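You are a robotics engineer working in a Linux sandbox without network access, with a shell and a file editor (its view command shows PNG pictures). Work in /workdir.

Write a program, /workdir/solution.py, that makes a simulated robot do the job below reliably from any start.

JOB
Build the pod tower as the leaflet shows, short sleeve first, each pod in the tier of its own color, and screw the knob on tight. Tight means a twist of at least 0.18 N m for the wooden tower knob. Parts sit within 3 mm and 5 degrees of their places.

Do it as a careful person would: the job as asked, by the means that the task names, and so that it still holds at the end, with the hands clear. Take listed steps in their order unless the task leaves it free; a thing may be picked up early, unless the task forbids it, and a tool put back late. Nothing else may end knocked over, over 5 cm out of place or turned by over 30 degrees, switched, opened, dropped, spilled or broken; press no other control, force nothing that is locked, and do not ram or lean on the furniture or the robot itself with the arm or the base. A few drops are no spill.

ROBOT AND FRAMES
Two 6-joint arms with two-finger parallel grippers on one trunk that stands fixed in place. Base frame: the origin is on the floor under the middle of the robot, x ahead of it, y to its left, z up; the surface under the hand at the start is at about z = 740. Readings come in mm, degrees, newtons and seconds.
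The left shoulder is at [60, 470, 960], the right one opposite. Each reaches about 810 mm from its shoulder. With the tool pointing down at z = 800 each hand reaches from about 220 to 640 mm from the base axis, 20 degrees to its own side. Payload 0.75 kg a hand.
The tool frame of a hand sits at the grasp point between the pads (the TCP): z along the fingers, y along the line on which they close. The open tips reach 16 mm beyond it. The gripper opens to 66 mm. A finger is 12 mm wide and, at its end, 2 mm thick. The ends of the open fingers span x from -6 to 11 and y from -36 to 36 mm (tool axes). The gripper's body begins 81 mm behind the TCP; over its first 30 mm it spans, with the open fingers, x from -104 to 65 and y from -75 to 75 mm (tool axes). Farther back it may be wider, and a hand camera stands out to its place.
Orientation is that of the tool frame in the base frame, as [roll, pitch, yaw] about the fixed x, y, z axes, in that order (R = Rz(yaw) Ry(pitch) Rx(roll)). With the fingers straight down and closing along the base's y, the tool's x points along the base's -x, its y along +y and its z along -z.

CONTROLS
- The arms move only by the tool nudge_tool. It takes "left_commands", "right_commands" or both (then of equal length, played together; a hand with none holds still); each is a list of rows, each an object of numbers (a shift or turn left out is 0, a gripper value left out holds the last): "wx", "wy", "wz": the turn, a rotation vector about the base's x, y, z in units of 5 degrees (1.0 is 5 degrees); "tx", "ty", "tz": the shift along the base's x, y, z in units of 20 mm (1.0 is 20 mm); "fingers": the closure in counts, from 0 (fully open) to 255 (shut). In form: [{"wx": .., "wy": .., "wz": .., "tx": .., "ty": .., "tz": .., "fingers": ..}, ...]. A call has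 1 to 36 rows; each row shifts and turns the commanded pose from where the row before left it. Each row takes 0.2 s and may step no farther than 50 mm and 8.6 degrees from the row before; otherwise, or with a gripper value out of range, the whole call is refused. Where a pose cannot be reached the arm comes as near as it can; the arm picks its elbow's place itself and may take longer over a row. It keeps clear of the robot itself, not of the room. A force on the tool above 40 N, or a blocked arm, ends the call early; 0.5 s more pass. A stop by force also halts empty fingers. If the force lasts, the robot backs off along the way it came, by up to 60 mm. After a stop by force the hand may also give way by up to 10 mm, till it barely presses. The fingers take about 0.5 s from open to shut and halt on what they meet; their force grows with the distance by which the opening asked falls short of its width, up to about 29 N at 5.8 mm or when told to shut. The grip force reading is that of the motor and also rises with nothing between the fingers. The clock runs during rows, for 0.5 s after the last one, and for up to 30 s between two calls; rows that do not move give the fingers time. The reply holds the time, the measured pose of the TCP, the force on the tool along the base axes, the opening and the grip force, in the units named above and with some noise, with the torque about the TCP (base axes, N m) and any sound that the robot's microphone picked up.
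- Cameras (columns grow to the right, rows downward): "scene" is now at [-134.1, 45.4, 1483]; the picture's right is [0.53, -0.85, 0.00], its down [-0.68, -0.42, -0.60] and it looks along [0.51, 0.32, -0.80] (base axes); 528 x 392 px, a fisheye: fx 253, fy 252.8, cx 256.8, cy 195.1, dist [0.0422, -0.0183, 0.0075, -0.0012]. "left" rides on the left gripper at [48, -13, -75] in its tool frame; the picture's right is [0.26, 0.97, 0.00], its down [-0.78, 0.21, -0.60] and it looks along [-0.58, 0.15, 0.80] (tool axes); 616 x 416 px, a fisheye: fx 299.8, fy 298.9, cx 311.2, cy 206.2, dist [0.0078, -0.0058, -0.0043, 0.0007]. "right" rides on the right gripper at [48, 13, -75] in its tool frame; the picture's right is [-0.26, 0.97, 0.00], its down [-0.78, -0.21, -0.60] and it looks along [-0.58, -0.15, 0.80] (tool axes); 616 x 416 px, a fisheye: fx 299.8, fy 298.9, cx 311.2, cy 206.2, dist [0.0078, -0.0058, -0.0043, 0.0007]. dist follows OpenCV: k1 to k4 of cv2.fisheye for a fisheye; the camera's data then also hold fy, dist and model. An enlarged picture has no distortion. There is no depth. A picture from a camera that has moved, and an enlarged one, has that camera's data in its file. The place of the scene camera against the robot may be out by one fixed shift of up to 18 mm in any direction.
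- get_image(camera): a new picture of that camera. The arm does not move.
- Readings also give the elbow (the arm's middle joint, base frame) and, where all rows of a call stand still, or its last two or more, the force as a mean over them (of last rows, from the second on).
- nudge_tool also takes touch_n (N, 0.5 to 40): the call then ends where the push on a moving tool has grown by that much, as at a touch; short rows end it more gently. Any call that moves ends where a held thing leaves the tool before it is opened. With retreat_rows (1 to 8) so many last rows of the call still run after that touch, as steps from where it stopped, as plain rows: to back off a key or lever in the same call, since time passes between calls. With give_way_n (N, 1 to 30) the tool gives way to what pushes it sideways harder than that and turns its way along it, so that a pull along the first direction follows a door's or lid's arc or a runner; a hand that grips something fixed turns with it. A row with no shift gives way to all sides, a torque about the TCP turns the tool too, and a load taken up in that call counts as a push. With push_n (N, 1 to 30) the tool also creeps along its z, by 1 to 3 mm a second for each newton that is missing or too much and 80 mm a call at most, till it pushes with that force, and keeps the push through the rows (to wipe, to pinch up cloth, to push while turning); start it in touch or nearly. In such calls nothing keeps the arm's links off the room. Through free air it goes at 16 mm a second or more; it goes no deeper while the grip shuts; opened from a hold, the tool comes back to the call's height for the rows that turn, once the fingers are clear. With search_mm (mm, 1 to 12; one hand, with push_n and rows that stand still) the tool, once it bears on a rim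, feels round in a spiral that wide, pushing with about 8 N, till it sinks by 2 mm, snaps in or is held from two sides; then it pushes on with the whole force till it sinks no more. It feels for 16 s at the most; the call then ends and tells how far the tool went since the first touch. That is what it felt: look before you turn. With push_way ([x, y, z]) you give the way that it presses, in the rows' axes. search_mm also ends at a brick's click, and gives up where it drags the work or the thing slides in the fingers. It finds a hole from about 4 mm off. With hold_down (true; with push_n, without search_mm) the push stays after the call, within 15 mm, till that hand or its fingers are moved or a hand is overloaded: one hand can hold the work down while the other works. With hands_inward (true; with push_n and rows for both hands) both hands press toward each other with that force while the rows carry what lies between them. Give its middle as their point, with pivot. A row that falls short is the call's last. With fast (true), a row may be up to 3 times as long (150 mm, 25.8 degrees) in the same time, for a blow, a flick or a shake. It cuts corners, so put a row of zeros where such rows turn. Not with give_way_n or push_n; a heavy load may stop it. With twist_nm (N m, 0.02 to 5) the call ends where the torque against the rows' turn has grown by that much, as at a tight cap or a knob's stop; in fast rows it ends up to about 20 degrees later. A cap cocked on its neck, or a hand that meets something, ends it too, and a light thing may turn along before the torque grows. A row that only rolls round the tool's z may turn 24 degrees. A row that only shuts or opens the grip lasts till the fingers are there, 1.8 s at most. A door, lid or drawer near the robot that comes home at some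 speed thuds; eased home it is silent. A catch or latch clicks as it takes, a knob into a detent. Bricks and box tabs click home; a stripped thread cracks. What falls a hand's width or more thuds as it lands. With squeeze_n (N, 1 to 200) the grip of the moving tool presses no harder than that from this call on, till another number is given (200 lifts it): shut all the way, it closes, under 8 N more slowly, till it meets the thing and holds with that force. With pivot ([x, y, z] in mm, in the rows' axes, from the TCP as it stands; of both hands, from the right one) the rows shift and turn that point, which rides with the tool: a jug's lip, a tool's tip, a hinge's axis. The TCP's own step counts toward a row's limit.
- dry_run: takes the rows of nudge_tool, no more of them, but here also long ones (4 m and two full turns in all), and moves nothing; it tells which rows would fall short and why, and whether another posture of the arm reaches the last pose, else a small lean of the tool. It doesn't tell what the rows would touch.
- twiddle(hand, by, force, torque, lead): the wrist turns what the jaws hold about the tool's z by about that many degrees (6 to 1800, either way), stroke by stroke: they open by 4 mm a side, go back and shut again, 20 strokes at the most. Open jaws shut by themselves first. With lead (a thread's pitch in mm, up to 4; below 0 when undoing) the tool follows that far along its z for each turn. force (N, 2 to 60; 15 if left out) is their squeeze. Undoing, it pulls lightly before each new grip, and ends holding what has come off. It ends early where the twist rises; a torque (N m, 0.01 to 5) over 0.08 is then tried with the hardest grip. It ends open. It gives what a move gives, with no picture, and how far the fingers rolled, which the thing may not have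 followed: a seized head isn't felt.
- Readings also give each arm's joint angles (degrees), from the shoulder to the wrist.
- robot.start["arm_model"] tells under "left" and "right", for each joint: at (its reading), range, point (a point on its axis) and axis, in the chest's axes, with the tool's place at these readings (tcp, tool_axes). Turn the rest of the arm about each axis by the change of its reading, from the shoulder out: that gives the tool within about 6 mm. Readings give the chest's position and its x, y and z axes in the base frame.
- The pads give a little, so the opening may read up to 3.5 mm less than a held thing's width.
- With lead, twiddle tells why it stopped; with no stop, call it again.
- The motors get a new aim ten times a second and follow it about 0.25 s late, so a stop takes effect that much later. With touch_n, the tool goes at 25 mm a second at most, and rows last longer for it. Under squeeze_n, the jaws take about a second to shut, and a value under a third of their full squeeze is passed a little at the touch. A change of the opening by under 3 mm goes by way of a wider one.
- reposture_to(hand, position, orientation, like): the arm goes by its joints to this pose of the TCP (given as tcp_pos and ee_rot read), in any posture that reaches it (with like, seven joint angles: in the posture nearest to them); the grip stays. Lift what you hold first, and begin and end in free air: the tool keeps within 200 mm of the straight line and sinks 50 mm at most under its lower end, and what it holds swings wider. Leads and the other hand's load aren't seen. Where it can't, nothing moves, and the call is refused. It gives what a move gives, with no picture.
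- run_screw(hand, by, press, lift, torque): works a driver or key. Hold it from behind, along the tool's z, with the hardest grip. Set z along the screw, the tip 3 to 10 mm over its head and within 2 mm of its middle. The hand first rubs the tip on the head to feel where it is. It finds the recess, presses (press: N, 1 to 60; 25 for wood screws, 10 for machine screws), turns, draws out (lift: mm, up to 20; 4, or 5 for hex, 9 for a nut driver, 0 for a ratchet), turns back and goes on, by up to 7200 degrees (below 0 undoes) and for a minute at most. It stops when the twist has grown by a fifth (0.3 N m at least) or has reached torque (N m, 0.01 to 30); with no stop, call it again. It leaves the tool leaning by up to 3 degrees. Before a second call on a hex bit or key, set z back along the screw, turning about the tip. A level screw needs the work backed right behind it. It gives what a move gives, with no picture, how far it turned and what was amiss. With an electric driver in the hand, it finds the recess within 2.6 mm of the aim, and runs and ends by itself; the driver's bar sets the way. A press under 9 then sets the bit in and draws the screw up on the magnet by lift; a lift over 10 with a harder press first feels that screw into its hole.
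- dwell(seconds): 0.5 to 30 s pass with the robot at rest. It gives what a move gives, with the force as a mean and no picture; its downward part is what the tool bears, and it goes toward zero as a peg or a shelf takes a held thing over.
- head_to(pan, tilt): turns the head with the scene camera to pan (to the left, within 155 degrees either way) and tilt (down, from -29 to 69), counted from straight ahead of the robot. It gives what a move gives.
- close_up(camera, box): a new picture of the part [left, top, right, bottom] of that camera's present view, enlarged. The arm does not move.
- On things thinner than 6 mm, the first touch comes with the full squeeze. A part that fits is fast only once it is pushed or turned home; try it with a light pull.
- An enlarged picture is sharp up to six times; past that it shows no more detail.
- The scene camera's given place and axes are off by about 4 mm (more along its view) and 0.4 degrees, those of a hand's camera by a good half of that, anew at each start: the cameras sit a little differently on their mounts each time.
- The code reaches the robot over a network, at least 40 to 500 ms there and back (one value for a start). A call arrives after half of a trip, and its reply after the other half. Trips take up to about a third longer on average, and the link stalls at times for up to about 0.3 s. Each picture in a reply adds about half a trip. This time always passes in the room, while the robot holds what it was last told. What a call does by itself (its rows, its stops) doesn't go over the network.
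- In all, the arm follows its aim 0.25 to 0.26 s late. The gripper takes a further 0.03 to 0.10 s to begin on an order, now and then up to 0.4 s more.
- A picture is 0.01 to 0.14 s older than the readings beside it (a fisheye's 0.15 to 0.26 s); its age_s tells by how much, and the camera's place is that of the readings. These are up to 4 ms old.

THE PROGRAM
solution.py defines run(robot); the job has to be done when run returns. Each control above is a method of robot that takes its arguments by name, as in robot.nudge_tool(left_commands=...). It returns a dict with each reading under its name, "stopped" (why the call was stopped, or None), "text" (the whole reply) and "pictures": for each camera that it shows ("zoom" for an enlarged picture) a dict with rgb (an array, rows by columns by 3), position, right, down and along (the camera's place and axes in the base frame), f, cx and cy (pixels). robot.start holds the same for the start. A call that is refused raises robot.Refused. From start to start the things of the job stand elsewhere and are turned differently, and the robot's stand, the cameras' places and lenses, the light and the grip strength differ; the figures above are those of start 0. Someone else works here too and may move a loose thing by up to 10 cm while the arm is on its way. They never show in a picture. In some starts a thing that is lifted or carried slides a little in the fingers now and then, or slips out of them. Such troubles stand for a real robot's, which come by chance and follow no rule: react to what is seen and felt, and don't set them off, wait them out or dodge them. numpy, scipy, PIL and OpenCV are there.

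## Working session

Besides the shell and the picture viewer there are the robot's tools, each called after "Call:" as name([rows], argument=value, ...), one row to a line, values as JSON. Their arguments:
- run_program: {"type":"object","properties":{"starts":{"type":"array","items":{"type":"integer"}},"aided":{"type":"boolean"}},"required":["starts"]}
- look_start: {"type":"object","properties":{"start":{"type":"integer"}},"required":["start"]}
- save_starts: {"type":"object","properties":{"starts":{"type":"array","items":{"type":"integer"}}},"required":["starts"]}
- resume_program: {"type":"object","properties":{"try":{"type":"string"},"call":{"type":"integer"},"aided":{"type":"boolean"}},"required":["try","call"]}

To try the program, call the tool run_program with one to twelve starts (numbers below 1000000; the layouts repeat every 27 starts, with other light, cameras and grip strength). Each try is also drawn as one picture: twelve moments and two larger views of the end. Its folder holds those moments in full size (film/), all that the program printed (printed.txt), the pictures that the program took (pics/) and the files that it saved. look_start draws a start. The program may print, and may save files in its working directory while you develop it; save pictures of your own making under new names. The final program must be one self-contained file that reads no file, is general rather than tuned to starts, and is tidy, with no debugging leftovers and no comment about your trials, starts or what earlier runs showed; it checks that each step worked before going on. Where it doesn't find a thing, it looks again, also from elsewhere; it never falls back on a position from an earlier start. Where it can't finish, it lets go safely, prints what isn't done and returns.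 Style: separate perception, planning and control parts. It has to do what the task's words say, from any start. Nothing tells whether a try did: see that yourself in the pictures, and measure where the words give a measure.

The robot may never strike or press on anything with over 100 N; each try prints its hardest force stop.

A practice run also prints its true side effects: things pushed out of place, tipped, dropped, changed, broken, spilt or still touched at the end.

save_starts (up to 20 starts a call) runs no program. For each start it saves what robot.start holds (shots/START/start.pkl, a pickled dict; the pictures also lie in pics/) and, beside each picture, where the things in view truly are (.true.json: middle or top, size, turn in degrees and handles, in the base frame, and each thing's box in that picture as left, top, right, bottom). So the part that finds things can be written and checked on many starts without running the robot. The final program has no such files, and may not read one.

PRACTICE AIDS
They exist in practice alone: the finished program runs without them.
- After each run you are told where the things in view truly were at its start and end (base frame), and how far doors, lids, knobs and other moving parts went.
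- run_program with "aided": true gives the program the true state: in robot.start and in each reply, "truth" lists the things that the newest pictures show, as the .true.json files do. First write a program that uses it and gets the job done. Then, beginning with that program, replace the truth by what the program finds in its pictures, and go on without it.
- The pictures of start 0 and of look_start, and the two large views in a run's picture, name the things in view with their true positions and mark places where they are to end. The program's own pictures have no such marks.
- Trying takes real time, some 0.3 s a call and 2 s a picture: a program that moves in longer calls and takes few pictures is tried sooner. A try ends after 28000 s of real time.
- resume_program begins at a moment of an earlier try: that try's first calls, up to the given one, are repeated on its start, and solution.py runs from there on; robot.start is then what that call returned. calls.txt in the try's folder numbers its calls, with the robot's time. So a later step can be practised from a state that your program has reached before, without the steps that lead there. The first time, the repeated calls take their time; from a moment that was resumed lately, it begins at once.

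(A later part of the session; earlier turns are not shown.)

View /workdir/m1.png

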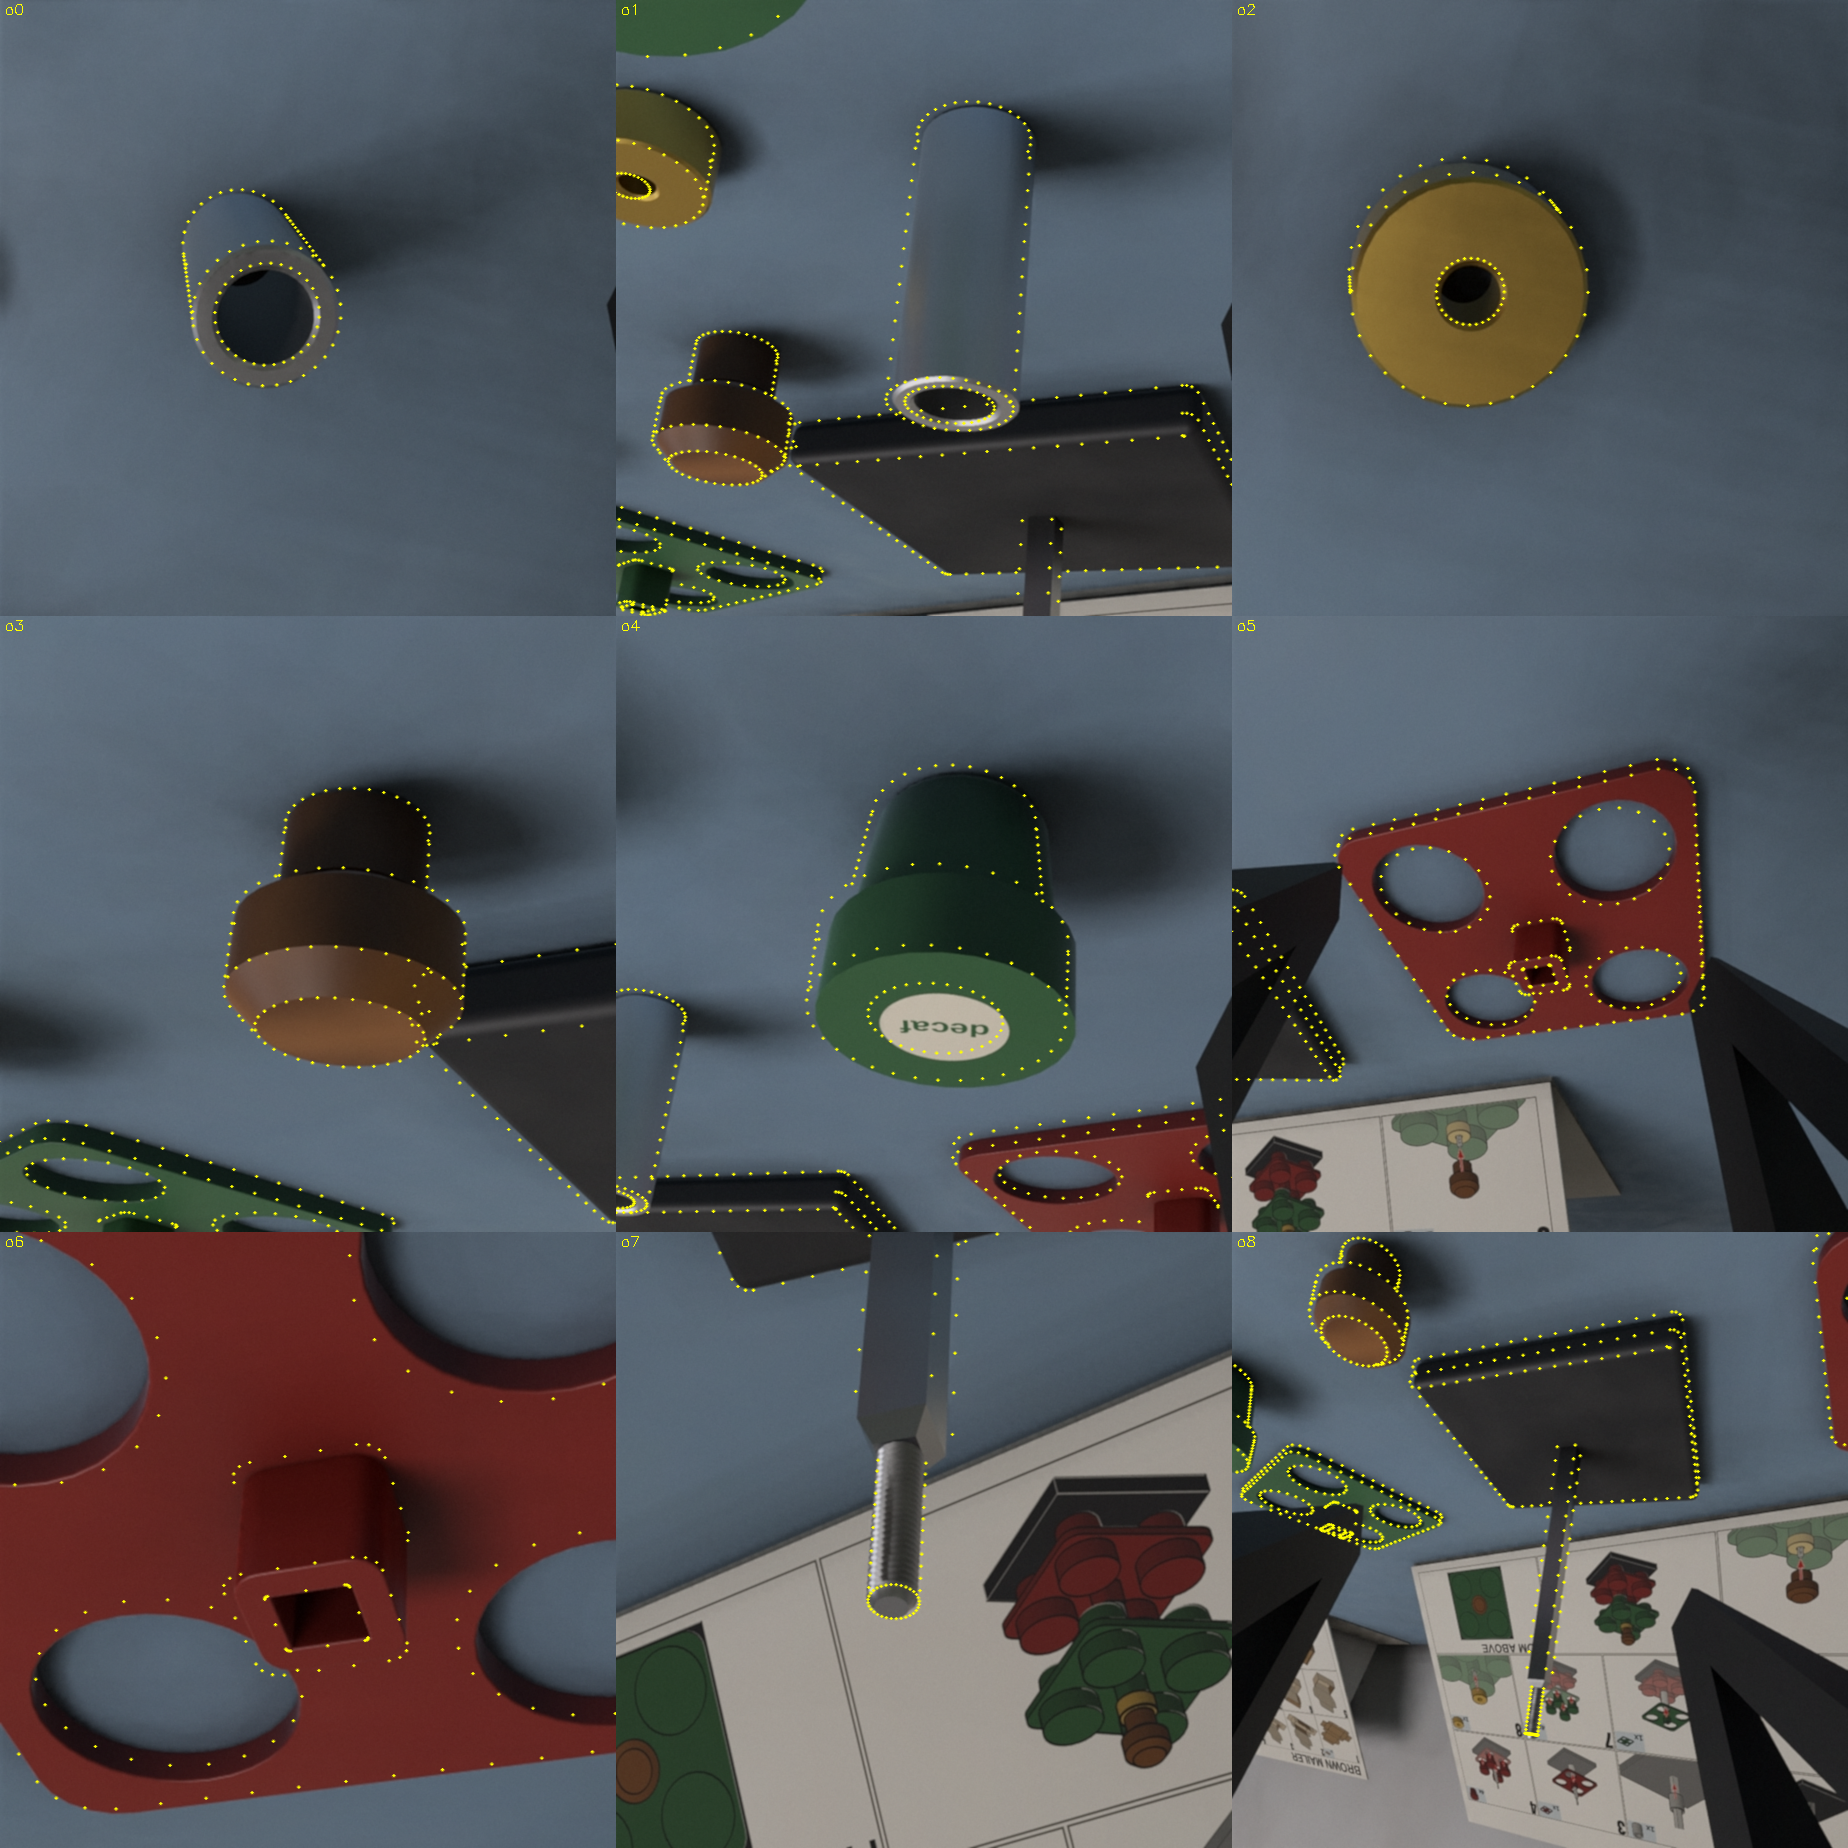

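```bash
cd /workdir; ls; ls dev dev/src; wc -l dev/src/*; cat dev/src/00_head.py dev/src/10_geometry.py
```

```text
dev
lst.py
m1.png
m2.png
m3.png
mont.py
pics
runs
shots
solution.py
start0
tile.py
dev:
an1.py
an2.py
an3.py
an4.py
base.py
cal22.py
e1.py
e2.py
e3.py
e4.py
lib.py
src
v1.py
v2.py
v3.py
x1.py
x2.py
x3.py
x4.py

dev/src:
00_head.py
10_geometry.py
20_parts.py
30_edges.py
60_arm.py
   14 dev/src/00_head.py
  229 dev/src/10_geometry.py
  162 dev/src/20_parts.py
  108 dev/src/30_edges.py
  113 dev/src/60_arm.py
  626 total
"""Builds the pod tower: short sleeve, red tier, red pods, long sleeve, green tier,
green pods, ferrule and knob, on the post of the foot.

Lengths are in mm and angles in degrees, in the robot's base frame, unless noted.
"""
import copy
import itertools

import cv2
import numpy as np
from scipy.optimize import least_squares, linear_sum_assignment
from scipy.spatial import ConvexHull
from scipy.spatial.transform import Rotation


# ======================================================================================
# Geometry: poses, cameras and the arms' kinematics
# ======================================================================================

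HANDS = ("left", "right")
SIDE = {"left": 1.0, "right": -1.0}
SHOULDER = {hand: np.array([60.0, 470.0 * SIDE[hand], 960.0]) for hand in HANDS}
UPPER_ARM = np.array([59.6, 0.0, 300.0])
FOREARM = 300.0
WRIST_TO_TCP = 199.7
FLANGE_TO_TOOL = np.array([[0.0, 0, 1], [0, 1, 0], [-1, 0, 0]])
TOOL_DOWN = np.diag([-1.0, 1, -1])
TABLE = 740.0
FULL_OPENING = 66.0
UP = np.array([0.0, 0, 1])


def rx(degrees):
    c, s = np.cos(np.radians(degrees)), np.sin(np.radians(degrees))
    return np.array([[1, 0, 0], [0, c, -s], [0, s, c]])


def ry(degrees):
    c, s = np.cos(np.radians(degrees)), np.sin(np.radians(degrees))
    return np.array([[c, 0, s], [0, 1, 0], [-s, 0, c]])


def rz(degrees):
    c, s = np.cos(np.radians(degrees)), np.sin(np.radians(degrees))
    return np.array([[c, -s, 0], [s, c, 0], [0, 0, 1]])


def turn(vector):
    """The rotation matrix of a rotation vector in degrees."""
    return cv2.Rodrigues(np.radians(np.asarray(vector, float)))[0]


def turn_of(matrix):
    """The rotation vector, in degrees, of a rotation matrix."""
    return Rotation.from_matrix(matrix).as_rotvec(degrees=True)


def norm(v):
    return np.linalg.norm(v, axis=-1)


def unit(v):
    return v / (norm(v)[..., None] + 1e-12)


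def heading(v):
    return np.degrees(np.arctan2(v[1], v[0]))


def angle_between(a, b):
    return np.degrees(np.arccos(np.clip(unit(a) @ unit(b), -1, 1)))


def wrap(angle, period=360.0):
    return (angle + period / 2) % period - period / 2


def ring(radius, z=0.0, count=32):
    a = np.linspace(0, 2 * np.pi, count, endpoint=False)
    return np.stack([radius * np.cos(a), radius * np.sin(a), np.full(count, float(z))], 1)


class Pose:
    """A rigid placement: position p and axes R (as columns)."""

    def __init__(self, p=(0, 0, 0), R=None):
        self.p = np.array(p, float)
        self.R = np.eye(3) if R is None else np.array(R, float)

    def __matmul__(self, other):
        return Pose(self.p + self.R @ other.p, self.R @ other.R)

    def inv(self):
        return Pose(-self.R.T @ self.p, self.R.T)

    def to_world(self, points):
        return np.asarray(points, float) @ self.R.T + self.p

    def to_local(self, points):
        return (np.asarray(points, float) - self.p) @ self.R

    def shifted(self, by):
        return Pose(self.p + by, self.R)

    def toward(self, other, share):
        return Pose(self.p + share * (other.p - self.p),
                    turn(share * turn_of(other.R @ self.R.T)) @ self.R)

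    @property
    def yaw(self):
        return heading(self.R[:, 0])

    @property
    def lean(self):
        return angle_between(self.R[:, 2], UP)


def tool_axes(azimuth, tilt, roll=0.0):
    """Fingers down, then leaning their tips by tilt toward the azimuth."""
    return rz(azimuth) @ ry(-tilt) @ TOOL_DOWN @ rz(roll)


class Camera:
    """A picture with its lens and the pose from which it was taken."""

    def __init__(self, picture):
        axes = np.array([picture["right"], picture["down"], picture["along"]], float).T
        u, _, v = np.linalg.svd(axes)
        self.told = self.pose = Pose(picture["position"], u @ v)
        self.focal = np.array([picture["f"], picture.get("fy", picture["f"])], float)
        self.centre = np.array([picture["cx"], picture["cy"]], float)
        self.dist = picture.get("dist")
        self.rgb = picture["rgb"]
        self.size = np.array(self.rgb.shape[1::-1])

    def at(self, pose):
        moved = copy.copy(self)
        moved.pose = pose
        return moved

    def _spread(self, angle):
        return 1 + sum(k * angle ** (2 * i + 2) for i, k in enumerate(self.dist))

    def pixel_of(self, local):
        if self.dist is None:
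            flat = local[..., :2] / np.maximum(local[..., 2:], 1e-3)
        else:
            r = norm(local[..., :2]) + 1e-9
            angle = np.arctan2(r, local[..., 2])
            flat = local[..., :2] * (angle * self._spread(angle) / r)[..., None]
        return flat * self.focal + self.centre

    def project(self, points):
        return self.pixel_of(self.pose.to_local(points))

    def ray(self, pixels):
        flat = (np.asarray(pixels, float) - self.centre) / self.focal
        if self.dist is not None:
            r = norm(flat) + 1e-9
            angle = r
            for _ in range(6):
                angle = r / self._spread(angle)
            local = np.concatenate([flat * (np.sin(angle) / r)[..., None], np.cos(angle)[..., None]], -1)
        else:
            local = unit(np.concatenate([flat, np.ones_like(flat[..., :1])], -1))
        return local @ self.pose.R.T

    def on_level(self, pixels, z):
        ray = self.ray(pixels)
        return self.pose.p + ray * ((z - self.pose.p[2]) / ray[..., 2])[..., None]

    def shows(self, pixels, margin=0):
        return np.all((pixels >= margin) & (pixels <= self.size - 1 - margin), axis=-1)


def arm_points(hand, q):
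    """Elbow, wrist and tool pose of the nominal arm at six joint angles."""
    s = -SIDE[hand]
    R = rz(s * q[0]) @ ry(q[1])
    elbow = SHOULDER[hand] + R @ UPPER_ARM
    R = R @ ry(q[2] - 90)
    wrist = elbow + FOREARM * R[:, 0]
    R = R @ rx(s * q[3]) @ ry(q[4]) @ rx(s * q[5])
    return elbow, wrist, Pose(wrist + WRIST_TO_TCP * R[:, 0], R @ FLANGE_TO_TOOL)


def forward(hand, q):
    return arm_points(hand, q)[2]


def inverse(hand, tool):
    """Joint angles of the nominal arm, elbow up and wrist bent down; None out of reach."""
    s = -SIDE[hand]
    wrist = tool.p - WRIST_TO_TCP * tool.R[:, 2] - SHOULDER[hand]
    out, span, upper = np.hypot(wrist[0], wrist[1]), norm(wrist), norm(UPPER_ARM)
    if not 100 < span < upper + FOREARM:
        return None
    slope = np.arctan2(out, wrist[2])
    first = slope - np.arccos((span ** 2 + upper ** 2 - FOREARM ** 2) / (2 * span * upper))
    second = slope + np.arccos((span ** 2 + FOREARM ** 2 - upper ** 2) / (2 * span * FOREARM))
    shoulder = np.degrees(first - np.arctan2(UPPER_ARM[0], UPPER_ARM[2]))
    azimuth, second = heading(wrist), np.degrees(second)
    m = (rz(azimuth) @ ry(second - 90)).T @ tool.R @ FLANGE_TO_TOOL.T
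    bend = np.degrees([np.arctan2(m[1, 0], -m[2, 0]), np.arccos(np.clip(m[0, 0], -1, 1)),
                       np.arctan2(m[0, 1], m[0, 2])])
    return np.array([s * azimuth, shoulder, second - shoulder, s * bend[0], bend[1], s * bend[2]])


HAND_CAMERA = {
    "left": Pose([48.0, -12.46, -75.45], turn(np.degrees([-0.5444, -0.4187, 1.2652]))),
    "right": Pose([48.0, 12.46, -75.45], turn(np.degrees([-0.4482, -0.5833, 1.7599]))),
}


class ArmModel:
    """Where a hand and its camera truly are, given the joint readings."""

    # Spread of the joints' zeros, the base's shift and lean, the camera's shift and turn.
    SPREAD = np.array([2, 1, 1, 4, 3, 4] + [5, 5, 4] + [0.4, 0.4] + [3, 3, 3] + [0.3, 0.3, 0.3])

    def __init__(self, hand, errors=None):
        errors = np.zeros(len(self.SPREAD)) if errors is None else np.asarray(errors, float)
        self.hand = hand
        self.zeros = errors[:6]
        lean = turn([errors[9], errors[10], 0])
        self.base = Pose(SHOULDER[hand] + errors[6:9] - lean @ SHOULDER[hand], lean)
        mount = HAND_CAMERA[hand]
        self.mount = Pose(mount.p + errors[11:14], turn(errors[14:17]) @ mount.R)

    def tool(self, q):
        return self.base @ forward(self.hand, q + self.zeros)

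    def joints(self, tool):
        q = inverse(self.hand, self.base.inv() @ tool)
        return None if q is None else q - self.zeros

    def joints_of(self, camera):
        """The joint readings at which a picture of the hand's camera was taken."""
        return inverse(self.hand, camera.told @ HAND_CAMERA[self.hand].inv())

    def locate(self, camera):
        return camera.at(self.tool(self.joints_of(camera)) @ self.mount)
```

```bash
cd /workdir; cat dev/src/20_parts.py dev/src/30_edges.py dev/src/60_arm.py
```

```text
# ======================================================================================
# Shapes of the parts and of the gripper
# ======================================================================================


def rounded_square(half, corner, z, count=48):
    """Points round a square with rounded corners."""
    along = np.linspace(-1, 1, count // 4 - 2) * (half - corner)
    arc = np.radians([30, 60])
    side = np.r_[np.stack([np.full_like(along, half), along], 1),
                 half - corner + corner * np.stack([np.cos(arc), np.sin(arc)], 1)]
    side = np.c_[side, np.full(len(side), float(z))]
    return np.concatenate([side @ rz(a).T for a in (0, 90, 180, 270)])


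class Solid:
    """A convex body, given by its corners."""

    def __init__(self, corners):
        self.corners = np.asarray(corners, float)
        self.planes = np.unique(ConvexHull(self.corners).equations.round(5), axis=0)

    def hides(self, points, eye, margin=-0.4):
        """Which of the points the body, grown by the margin, hides from the eye."""
        outside = points @ self.planes[:, :3].T + self.planes[:, 3] - margin
        rate = (eye - points) @ self.planes[:, :3].T
        share = -outside / np.where(abs(rate) < 1e-9, 1e-9, rate)
        enter = np.where(rate < 0, share, 0).max(1)
        leave = np.where(rate >= 0, share, 1).min(1)
        return np.maximum(enter, 0) < leave


def box(x, y, z):
    return Solid(list(itertools.product(x, y, z)))


class Shape:
    """A part's body and the edges that show in pictures; its origin is the middle of its underside."""

    def __init__(self, colour, height, radius):
        self.colour, self.height, self.radius = colour, height, radius
        self.solids, self.cones, self.curves = [], [], []

    def loop(self, points, fillet=0.0):
        ahead = unit(np.roll(points, -1, 0) - np.roll(points, 1, 0))
        self.curves.append((points, ahead, fillet))
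        return self

    def rim(self, radius, z, centre=(0, 0), count=32):
        return self.loop(ring(radius, z, count) + [*centre, 0])

    def cone(self, r0, z0, r1, z1, lower=True, upper=True):
        self.solids.append(Solid(np.r_[ring(r0, z0, 20), ring(r1, z1, 20)]))
        self.cones.append((r0, z0, r1, z1))
        for radius, z, sharp in ((r0, z0, lower), (r1, z1, upper)):
            if sharp:
                self.rim(radius, z)
        return self

    def slab(self, half, corner, z0, z1, count=48, fillet=0.0):
        inset = 0.4 * fillet
        self.solids.append(Solid(np.r_[rounded_square(half - inset, corner, z0 + inset, 16),
                                       rounded_square(half - inset, corner, z1 - inset, 16)]))
        for z in (z0 + fillet, z1 - fillet):
            self.loop(rounded_square(half - fillet, max(corner - fillet, 0.3), z, count), fillet)
        return self

    def post(self, half, z0, z1):
        self.solids.append(box((-half, half), (-half, half), (z0, z1)))
        for x, y in itertools.product((-half, half), repeat=2):
            points = np.linspace([x, y, z0 + 2], [x, y, z1 - 2], 16)
            self.curves.append((points, np.tile(UP, (16, 1)), 0.0))
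        return self

    def edges(self, eye):
        """Points of the edges and outlines that an eye sees, with their directions."""
        points, tangents = [], []
        for curve, ahead, fillet in self.curves:
            side = fillet * unit(np.cross(ahead, eye - curve))
            for sign in (1, -1) if fillet else (1,):
                points.append(curve + sign * side)
                tangents.append(ahead)
        for r0, z0, r1, z1 in self.cones:
            cosine = (r0 - (r0 - r1) / (z1 - z0) * (eye[2] - z0)) / max(norm(eye[:2]), 1e-6)
            shares = np.linspace(0, 1, min(int(z1 - z0) // 2, 14) + 2)[1:-1, None]
            for sign in (1, -1) if abs(cosine) < 1 else ():
                out = rz(heading(eye) + sign * np.degrees(np.arccos(cosine)))[:, 0]
                low, high = r0 * out + z0 * UP, r1 * out + z1 * UP
                points.append(low + shares * (high - low))
                tangents.append(np.tile(unit(high - low), (len(shares), 1)))
        points, tangents = np.concatenate(points), np.concatenate(tangents)
        seen = ~self.hides(points, eye)
        return points[seen], tangents[seen]

    def hides(self, points, eye, margin=-0.4):
        return np.any([solid.hides(points, eye, margin) for solid in self.solids], axis=0)


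HOLES = 32.0 * np.array([[1, 1], [-1, 1], [-1, -1], [1, -1]])
FOOT_PLATE, TIER_PLATE, POD_BODY, POST_TOP = 14.0, 5.0, 28.0, 169.0


def sleeve_shape(length):
    return Shape("steel", length, 10.5).cone(10.5, 0, 10.5, length).rim(7.4, length).rim(7.4, 0)


def tier_shape(colour):
    shape = Shape(colour, 24, 83).slab(61, 10, 0, TIER_PLATE, 64).slab(10, 3, TIER_PLATE, 24, 24)
    for hole in HOLES:
        shape.rim(20, TIER_PLATE, hole, 20)
    return shape.loop(rounded_square(5.4, 0.5, 24, 20))


def pod_shape(colour):
    return Shape(colour, 44, 23).cone(16, 0, 19, POD_BODY, upper=False).cone(23, POD_BODY, 23, 44).rim(12, 44)


SHAPES = {
    "foot": Shape("dark", POST_TOP, 87).slab(62.5, 4, 0, FOOT_PLATE, 80, 3).post(5, FOOT_PLATE, 138)
    .cone(3, 143, 3, POST_TOP - 1, lower=False),
    "short sleeve": sleeve_shape(28),
    "long sleeve": sleeve_shape(54),
    "red tier": tier_shape("red"),
    "green tier": tier_shape("green"),
    "red pod": pod_shape("red"),
    "green pod": pod_shape("green"),
    "ferrule": Shape("brass", 12, 14).cone(14, 0, 14, 12).rim(4, 12).rim(4, 0),
    "knob": Shape("wood", 34, 17).cone(11, 0, 11, 17, upper=False).cone(17, 17, 17, 29)
    .cone(17, 29, 12, 34, lower=False),
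}


def finger_solids(opening):
    """The two fingers in the tool's frame."""
    return [Solid([[x, side * (opening / 2 + y), z]
                   for xs, ys, z in (((-5, 9), (0, 2.5), 16), ((-25, 34), (0, 24), -55), ((-25, 34), (0, 24), -80))
                   for x in xs for y in ys]) for side in (1, -1)]


class Part:
    """One thing of the job and where it is thought to be."""

    def __init__(self, kind, pose, shape=None):
        self.kind, self.pose = kind, pose
        self.shape = shape or SHAPES[kind]

    def at(self, pose):
        return Part(self.kind, pose, self.shape)

    @property
    def middle(self):
        return self.pose.to_world([0, 0, self.shape.height / 2])

    def hides(self, points, eye, margin=-0.4):
        return self.shape.hides(self.pose.to_local(points), self.pose.to_local(eye), margin)


def fingers_at(tool, opening):
    shape = Shape("dark", 0, 110)
    shape.solids = finger_solids(opening)
    return Part("fingers", tool, shape)

# ======================================================================================
# Perception: laying the parts' shapes over the edges in a picture
# ======================================================================================


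def sample(image, pixels, interpolation=cv2.INTER_LINEAR):
    """The image's values at an array of pixel positions with two leading axes."""
    pixels = np.clip(pixels, -1e4, 1e4).astype(np.float32)
    return cv2.remap(image, pixels[..., 0], pixels[..., 1], interpolation, borderMode=cv2.BORDER_REPLICATE)


def nudge(frame, step):
    """The motion that shifts and turns by the six values of step, in and about the frame."""
    return frame @ Pose(step[:3], turn(step[3:])) @ frame.inv()


class View:
    """A picture, prepared for finding edges, and the things that may hide something in it."""

    def __init__(self, camera, screens=()):
        self.camera, self.screens = camera, list(screens)
        self.image = cv2.GaussianBlur(np.log(camera.rgb.astype(np.float32) + 20), (0, 0), 0.8)
        self._tensors = {}

    def edges(self, parts):
        """Visible edge points of the parts, their pixels, normals there and the pixels per mm."""
        camera, eye = self.camera, self.camera.pose.p
        found = []
        for part in parts:
            points, tangents = part.shape.edges(part.pose.to_local(eye))
            points, tangents = part.pose.to_world(points), tangents @ part.pose.R.T
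            seen = camera.shows(camera.project(points), 3) & (camera.pose.to_local(points)[:, 2] > 15)
            for other in [p for p in parts if p is not part] + self.screens:
                if seen.any() and self._in_line(part, other):
                    seen[seen] = ~other.hides(points[seen], eye, -0.4 if other in parts else 0.6)
            found.append(np.c_[points, tangents][seen])
        points, tangents = np.split(np.concatenate(found), 2, axis=1)
        pixels = camera.project(points)
        normals = unit(camera.project(points + 0.2 * tangents) - pixels) @ [[0, 1], [-1, 0]]
        across = unit(np.cross(tangents, points - eye))
        scale = abs(((camera.project(points + 0.2 * across) - pixels) * normals).sum(1)) / 0.2
        return points, pixels, normals, scale

    def _in_line(self, part, other):
        eye = self.camera.pose.p
        sizes = [np.hypot(p.shape.radius, p.shape.height / 2) / norm(p.middle - eye) for p in (part, other)]
        return angle_between(part.middle - eye, other.middle - eye) < np.degrees(np.arcsin(np.minimum(sizes, 1)).sum())

    def nearest_edges(self, pixels, normals, reach):
        """Offset along each normal of the likeliest edge within reach pixels, and its clearness, 0 to 1."""
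        steps = np.linspace(-1, 1, 25)
        lines = pixels[:, None] + (reach[:, None] * steps)[..., None] * normals[:, None]
        along = (normals @ [[0, 1], [-1, 0]])[:, None]
        rise = sum(sample(self.image, lines + k * along + normals[:, None])
                   - sample(self.image, lines + k * along - normals[:, None]) for k in (-1.5, 0, 1.5)) / 3
        strength = norm(rise)
        peak = (strength[:, 1:-1] >= strength[:, :-2]) & (strength[:, 1:-1] >= strength[:, 2:])
        merit = peak * np.sqrt(strength[:, 1:-1]) * np.exp(-steps[1:-1] ** 2)
        rows, best = np.arange(len(pixels)), merit.argmax(1) + 1
        low, top, high = (strength[rows, best + k] for k in (-1, 0, 1))
        fine = np.clip(0.5 * (high - low) / (2 * top - low - high + 1e-9), -0.5, 0.5)
        return (steps[best] + fine / 12) * reach, peak.any(1) * np.clip((top - 0.03) / 0.1, 0, 1)

    def support(self, pixels, normals, blur):
        """How much the picture looks like an edge of that direction at each pixel, 0 to 1."""
        blur = round(blur * 2) / 2
        if blur not in self._tensors:
            gx, gy = (cv2.Sobel(self.image, -1, 1 - k, k) / 4 for k in (0, 1))
            tensor = np.stack([(gx * gx - gy * gy).sum(2), 2 * (gx * gy).sum(2)], -1)
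            tensor /= np.sqrt(norm(tensor) + 1e-6)[..., None]
            self._tensors[blur] = cv2.GaussianBlur(tensor, (0, 0), max(blur, 0.5)) * (1 + blur / 2)
        doubled = np.stack([normals[..., 0] ** 2 - normals[..., 1] ** 2, 2 * normals[..., 0] * normals[..., 1]], -1)
        agreement = np.maximum((sample(self._tensors[blur], pixels) * doubled).sum(-1), 0)
        return agreement / (agreement + 0.12)

    def best_of(self, parts, motions, blur):
        """The one of the motions that lays the parts' edges best on the picture's; blur is in mm."""
        points, _, normals, scale = self.edges(parts)
        if len(points) < 8:
            return Pose()
        pixels = self.camera.project(np.array([motion.to_world(points) for motion in motions]))
        return motions[self.support(pixels, normals, blur * np.median(scale)).mean(1).argmax()]

    def fit(self, parts, frame, spread, reaches=(3.0, 2.0, 1.2, 0.8)):
        """The motion, of about that spread in the frame, that lays the parts on the picture's edges.

        Also gives the share of the visible edge points that were found, and their number.
        """
        step, spread = np.zeros(6), np.asarray(spread, float)
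        for reach in reaches:
            motion = nudge(frame, step)
            points, pixels, normals, scale = self.edges([p.at(motion @ p.pose) for p in parts])
            if len(points) < 8:
                return Pose(), 0.0, len(points)
            offset, clear = self.nearest_edges(pixels, normals, reach * scale + 1.5)
            resting = motion.inv().to_world(points)
            slopes = np.stack([((self.camera.project(nudge(frame, step + 0.01 * e).to_world(resting)) - pixels)
                                * normals).sum(1) / 0.01 for e in np.eye(6)], 1)
            noise = 0.15 * scale + 0.3
            change = np.zeros(6)
            for width in (3 * reach, 2 * reach, 1.5 * reach, 1.5 * reach):
                weight = clear / (1 + ((offset - slopes @ change) / (noise * width)) ** 2) ** 2 / (2.5 * noise) ** 2
                change = np.linalg.solve(slopes.T @ (slopes * weight[:, None]) + np.diag(spread ** -2),
                                         slopes.T @ (weight * offset) - step / spread ** 2)
            step = step + change
        found = clear * (abs(offset - slopes @ change) < 3 * noise)
        return nudge(frame, step), found.mean(), len(points)

# ======================================================================================
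# Control: moving the soft arms
# ======================================================================================

JOINT_PLAY = np.array([0.1, 0.5, 0.33, 0.07, 0.07, 0.0])  # lag of a moving joint behind its aim


class Arm:
    """Drives one arm along joint paths, making up for the lag that friction causes."""

    def __init__(self, robot, hand):
        self.robot, self.hand = robot, hand
        self.model = ArmModel(hand)
        self.slack = np.zeros(6)
        self.note(robot.start)

    def note(self, reply):
        self.reply = reply
        axes = Rotation.from_euler("xyz", reply[self.hand + "_ee_rot"], degrees=True).as_matrix()
        told = np.delete(reply[self.hand + "_joint angles"], 2)
        solved = inverse(self.hand, Pose(reply[self.hand + "_tcp_pos"], axes))
        self.q = solved if solved is not None and abs(solved - told).max() < 1 else told
        self.opening = reply[self.hand + "_grip_width"]

    @property
    def tool(self):
        return self.model.tool(self.q)

    def sag(self, q):
        """How far the joints' aims lie above the readings under the arm's own weight."""
        elbow, wrist, tool = arm_points(self.hand, q)
        out = rz(-SIDE[self.hand] * q[0])[:, 0]
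        hand = wrist + 0.4 * (tool.p - wrist)
        levers = np.array([wrist - SHOULDER[self.hand], hand - elbow]) @ out / 1000
        return np.array([0, -2.6 * levers[0], -1.5 * levers[1], 0, 0, 0])

    def rows_along(self, path):
        """Rows that take the readings through the path, and the joints' aims after them."""
        pose = forward(self.hand, self.q + self.sag(self.q) + self.slack)
        before, slack, rows = self.q, np.clip(self.slack, -JOINT_PLAY, JOINT_PLAY), []
        for q in path:
            moving = abs(q - before) > 0.04
            slack = np.where(moving, JOINT_PLAY * np.sign(q - before), slack)
            aim = q + self.sag(q) + slack
            ahead = forward(self.hand, aim)
            shift, spin = ahead.p - pose.p, turn_of(ahead.R @ pose.R.T)
            parts = int(max(norm(shift) / 48, norm(spin) / 8.2)) + 1
            values = np.r_[shift / 20, spin / 5] / parts
            rows += [dict(zip(("tx", "ty", "tz", "wx", "wy", "wz"), values.tolist())) for _ in range(parts)]
            before, pose = np.where(moving, q, before), ahead
        return rows, aim, slack

    def follow(self, path, rest=0, contact=False, **options):
        """Runs along a joint path; tells whether it got through without a stop."""
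        rows, aim, slack = self.rows_along(path)
        rows += [{"tx": 0.0} for _ in range(rest)]
        before = self.q
        for first in range(0, len(rows), 36):
            self.note(self.robot.nudge_tool(**{self.hand + "_commands": rows[first:first + 36]}, **options))
            if self.reply["stopped"] or any("out of reach" in key for key in self.reply):
                self.slack = np.zeros(6)
                return False
        self.slack = aim - self.q - self.sag(self.q)
        if not contact:
            dragged = (abs(self.q - before) > 0.12) & ((self.q - before) * slack > 0)
            self.slack = np.where(dragged, slack, np.clip(self.slack, -JOINT_PLAY, JOINT_PLAY))
        return True

    def swing(self, q, speed=200.0):
        """Goes to the joint angles along a straight line in joint space."""
        poses = [forward(self.hand, self.q + s * (q - self.q)) for s in np.linspace(0, 1, 7)]
        length = sum(norm(b.p - a.p) for a, b in zip(poses, poses[1:]))
        seconds = max(length / speed, abs(q - self.q).max() / (0.18 * speed))
        return self.follow([self.q + s * (q - self.q) for s in eased(seconds)])

    def line(self, goal, speed=80.0, **options):
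        """Takes the tool along a straight line to a true pose."""
        start = self.tool
        seconds = max(norm(goal.p - start.p) / speed, norm(turn_of(goal.R @ start.R.T)) / (0.25 * speed))
        path = [self.model.joints(start.toward(goal, s)) for s in eased(seconds)]
        return all(q is not None for q in path) and self.follow(path, **options)

    def step(self, goal, point=(0, 0, 0), **options):
        """One small correction that brings a point of the tool toward its place at the goal."""
        tool = self.tool
        spin = turn_of(goal.R @ tool.R.T)
        axes = turn(unit(spin) * max(0.0, norm(spin) - 0.4)) @ tool.R
        target = tool.to_world(point) + (goal.to_world(point) - tool.to_world(point)) * [0.8, 0.8, 1]
        return self.line(Pose(target - axes @ point, axes), 25.0, **options)

    def settle(self, goal, tolerance=0.7, point=(0, 0, 0), tries=8):
        """Corrects the pose until the readings put that point of the tool at the goal."""
        for attempt in range(tries + 1):
            miss = goal.to_world(point) - self.tool.to_world(point)
            if norm(miss[:2]) < tolerance and abs(miss[2]) < 1 + tolerance and norm(turn_of(goal.R @ self.tool.R.T)) < 1.2:
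                return True
            if attempt < tries:
                self.step(goal, point)
        return False

    def fingers(self, opening, rows=1, **options):
        count = float(np.clip(255 * (1 - opening / FULL_OPENING), 0, 255))
        self.note(self.robot.nudge_tool(**{self.hand + "_commands": [{"fingers": count}] * rows}, **options))


def eased(seconds):
    """Shares of the way at the end of each row, for a soft start and stop."""
    count = max(1, int(np.ceil(seconds / 0.2)))
    if count < 3:
        return np.arange(1, count + 1) / count
    steps = np.r_[0.3, 0.7, np.ones(count - 1), 0.7, 0.3, 0.1]
    return np.cumsum(steps) / steps.sum()
```

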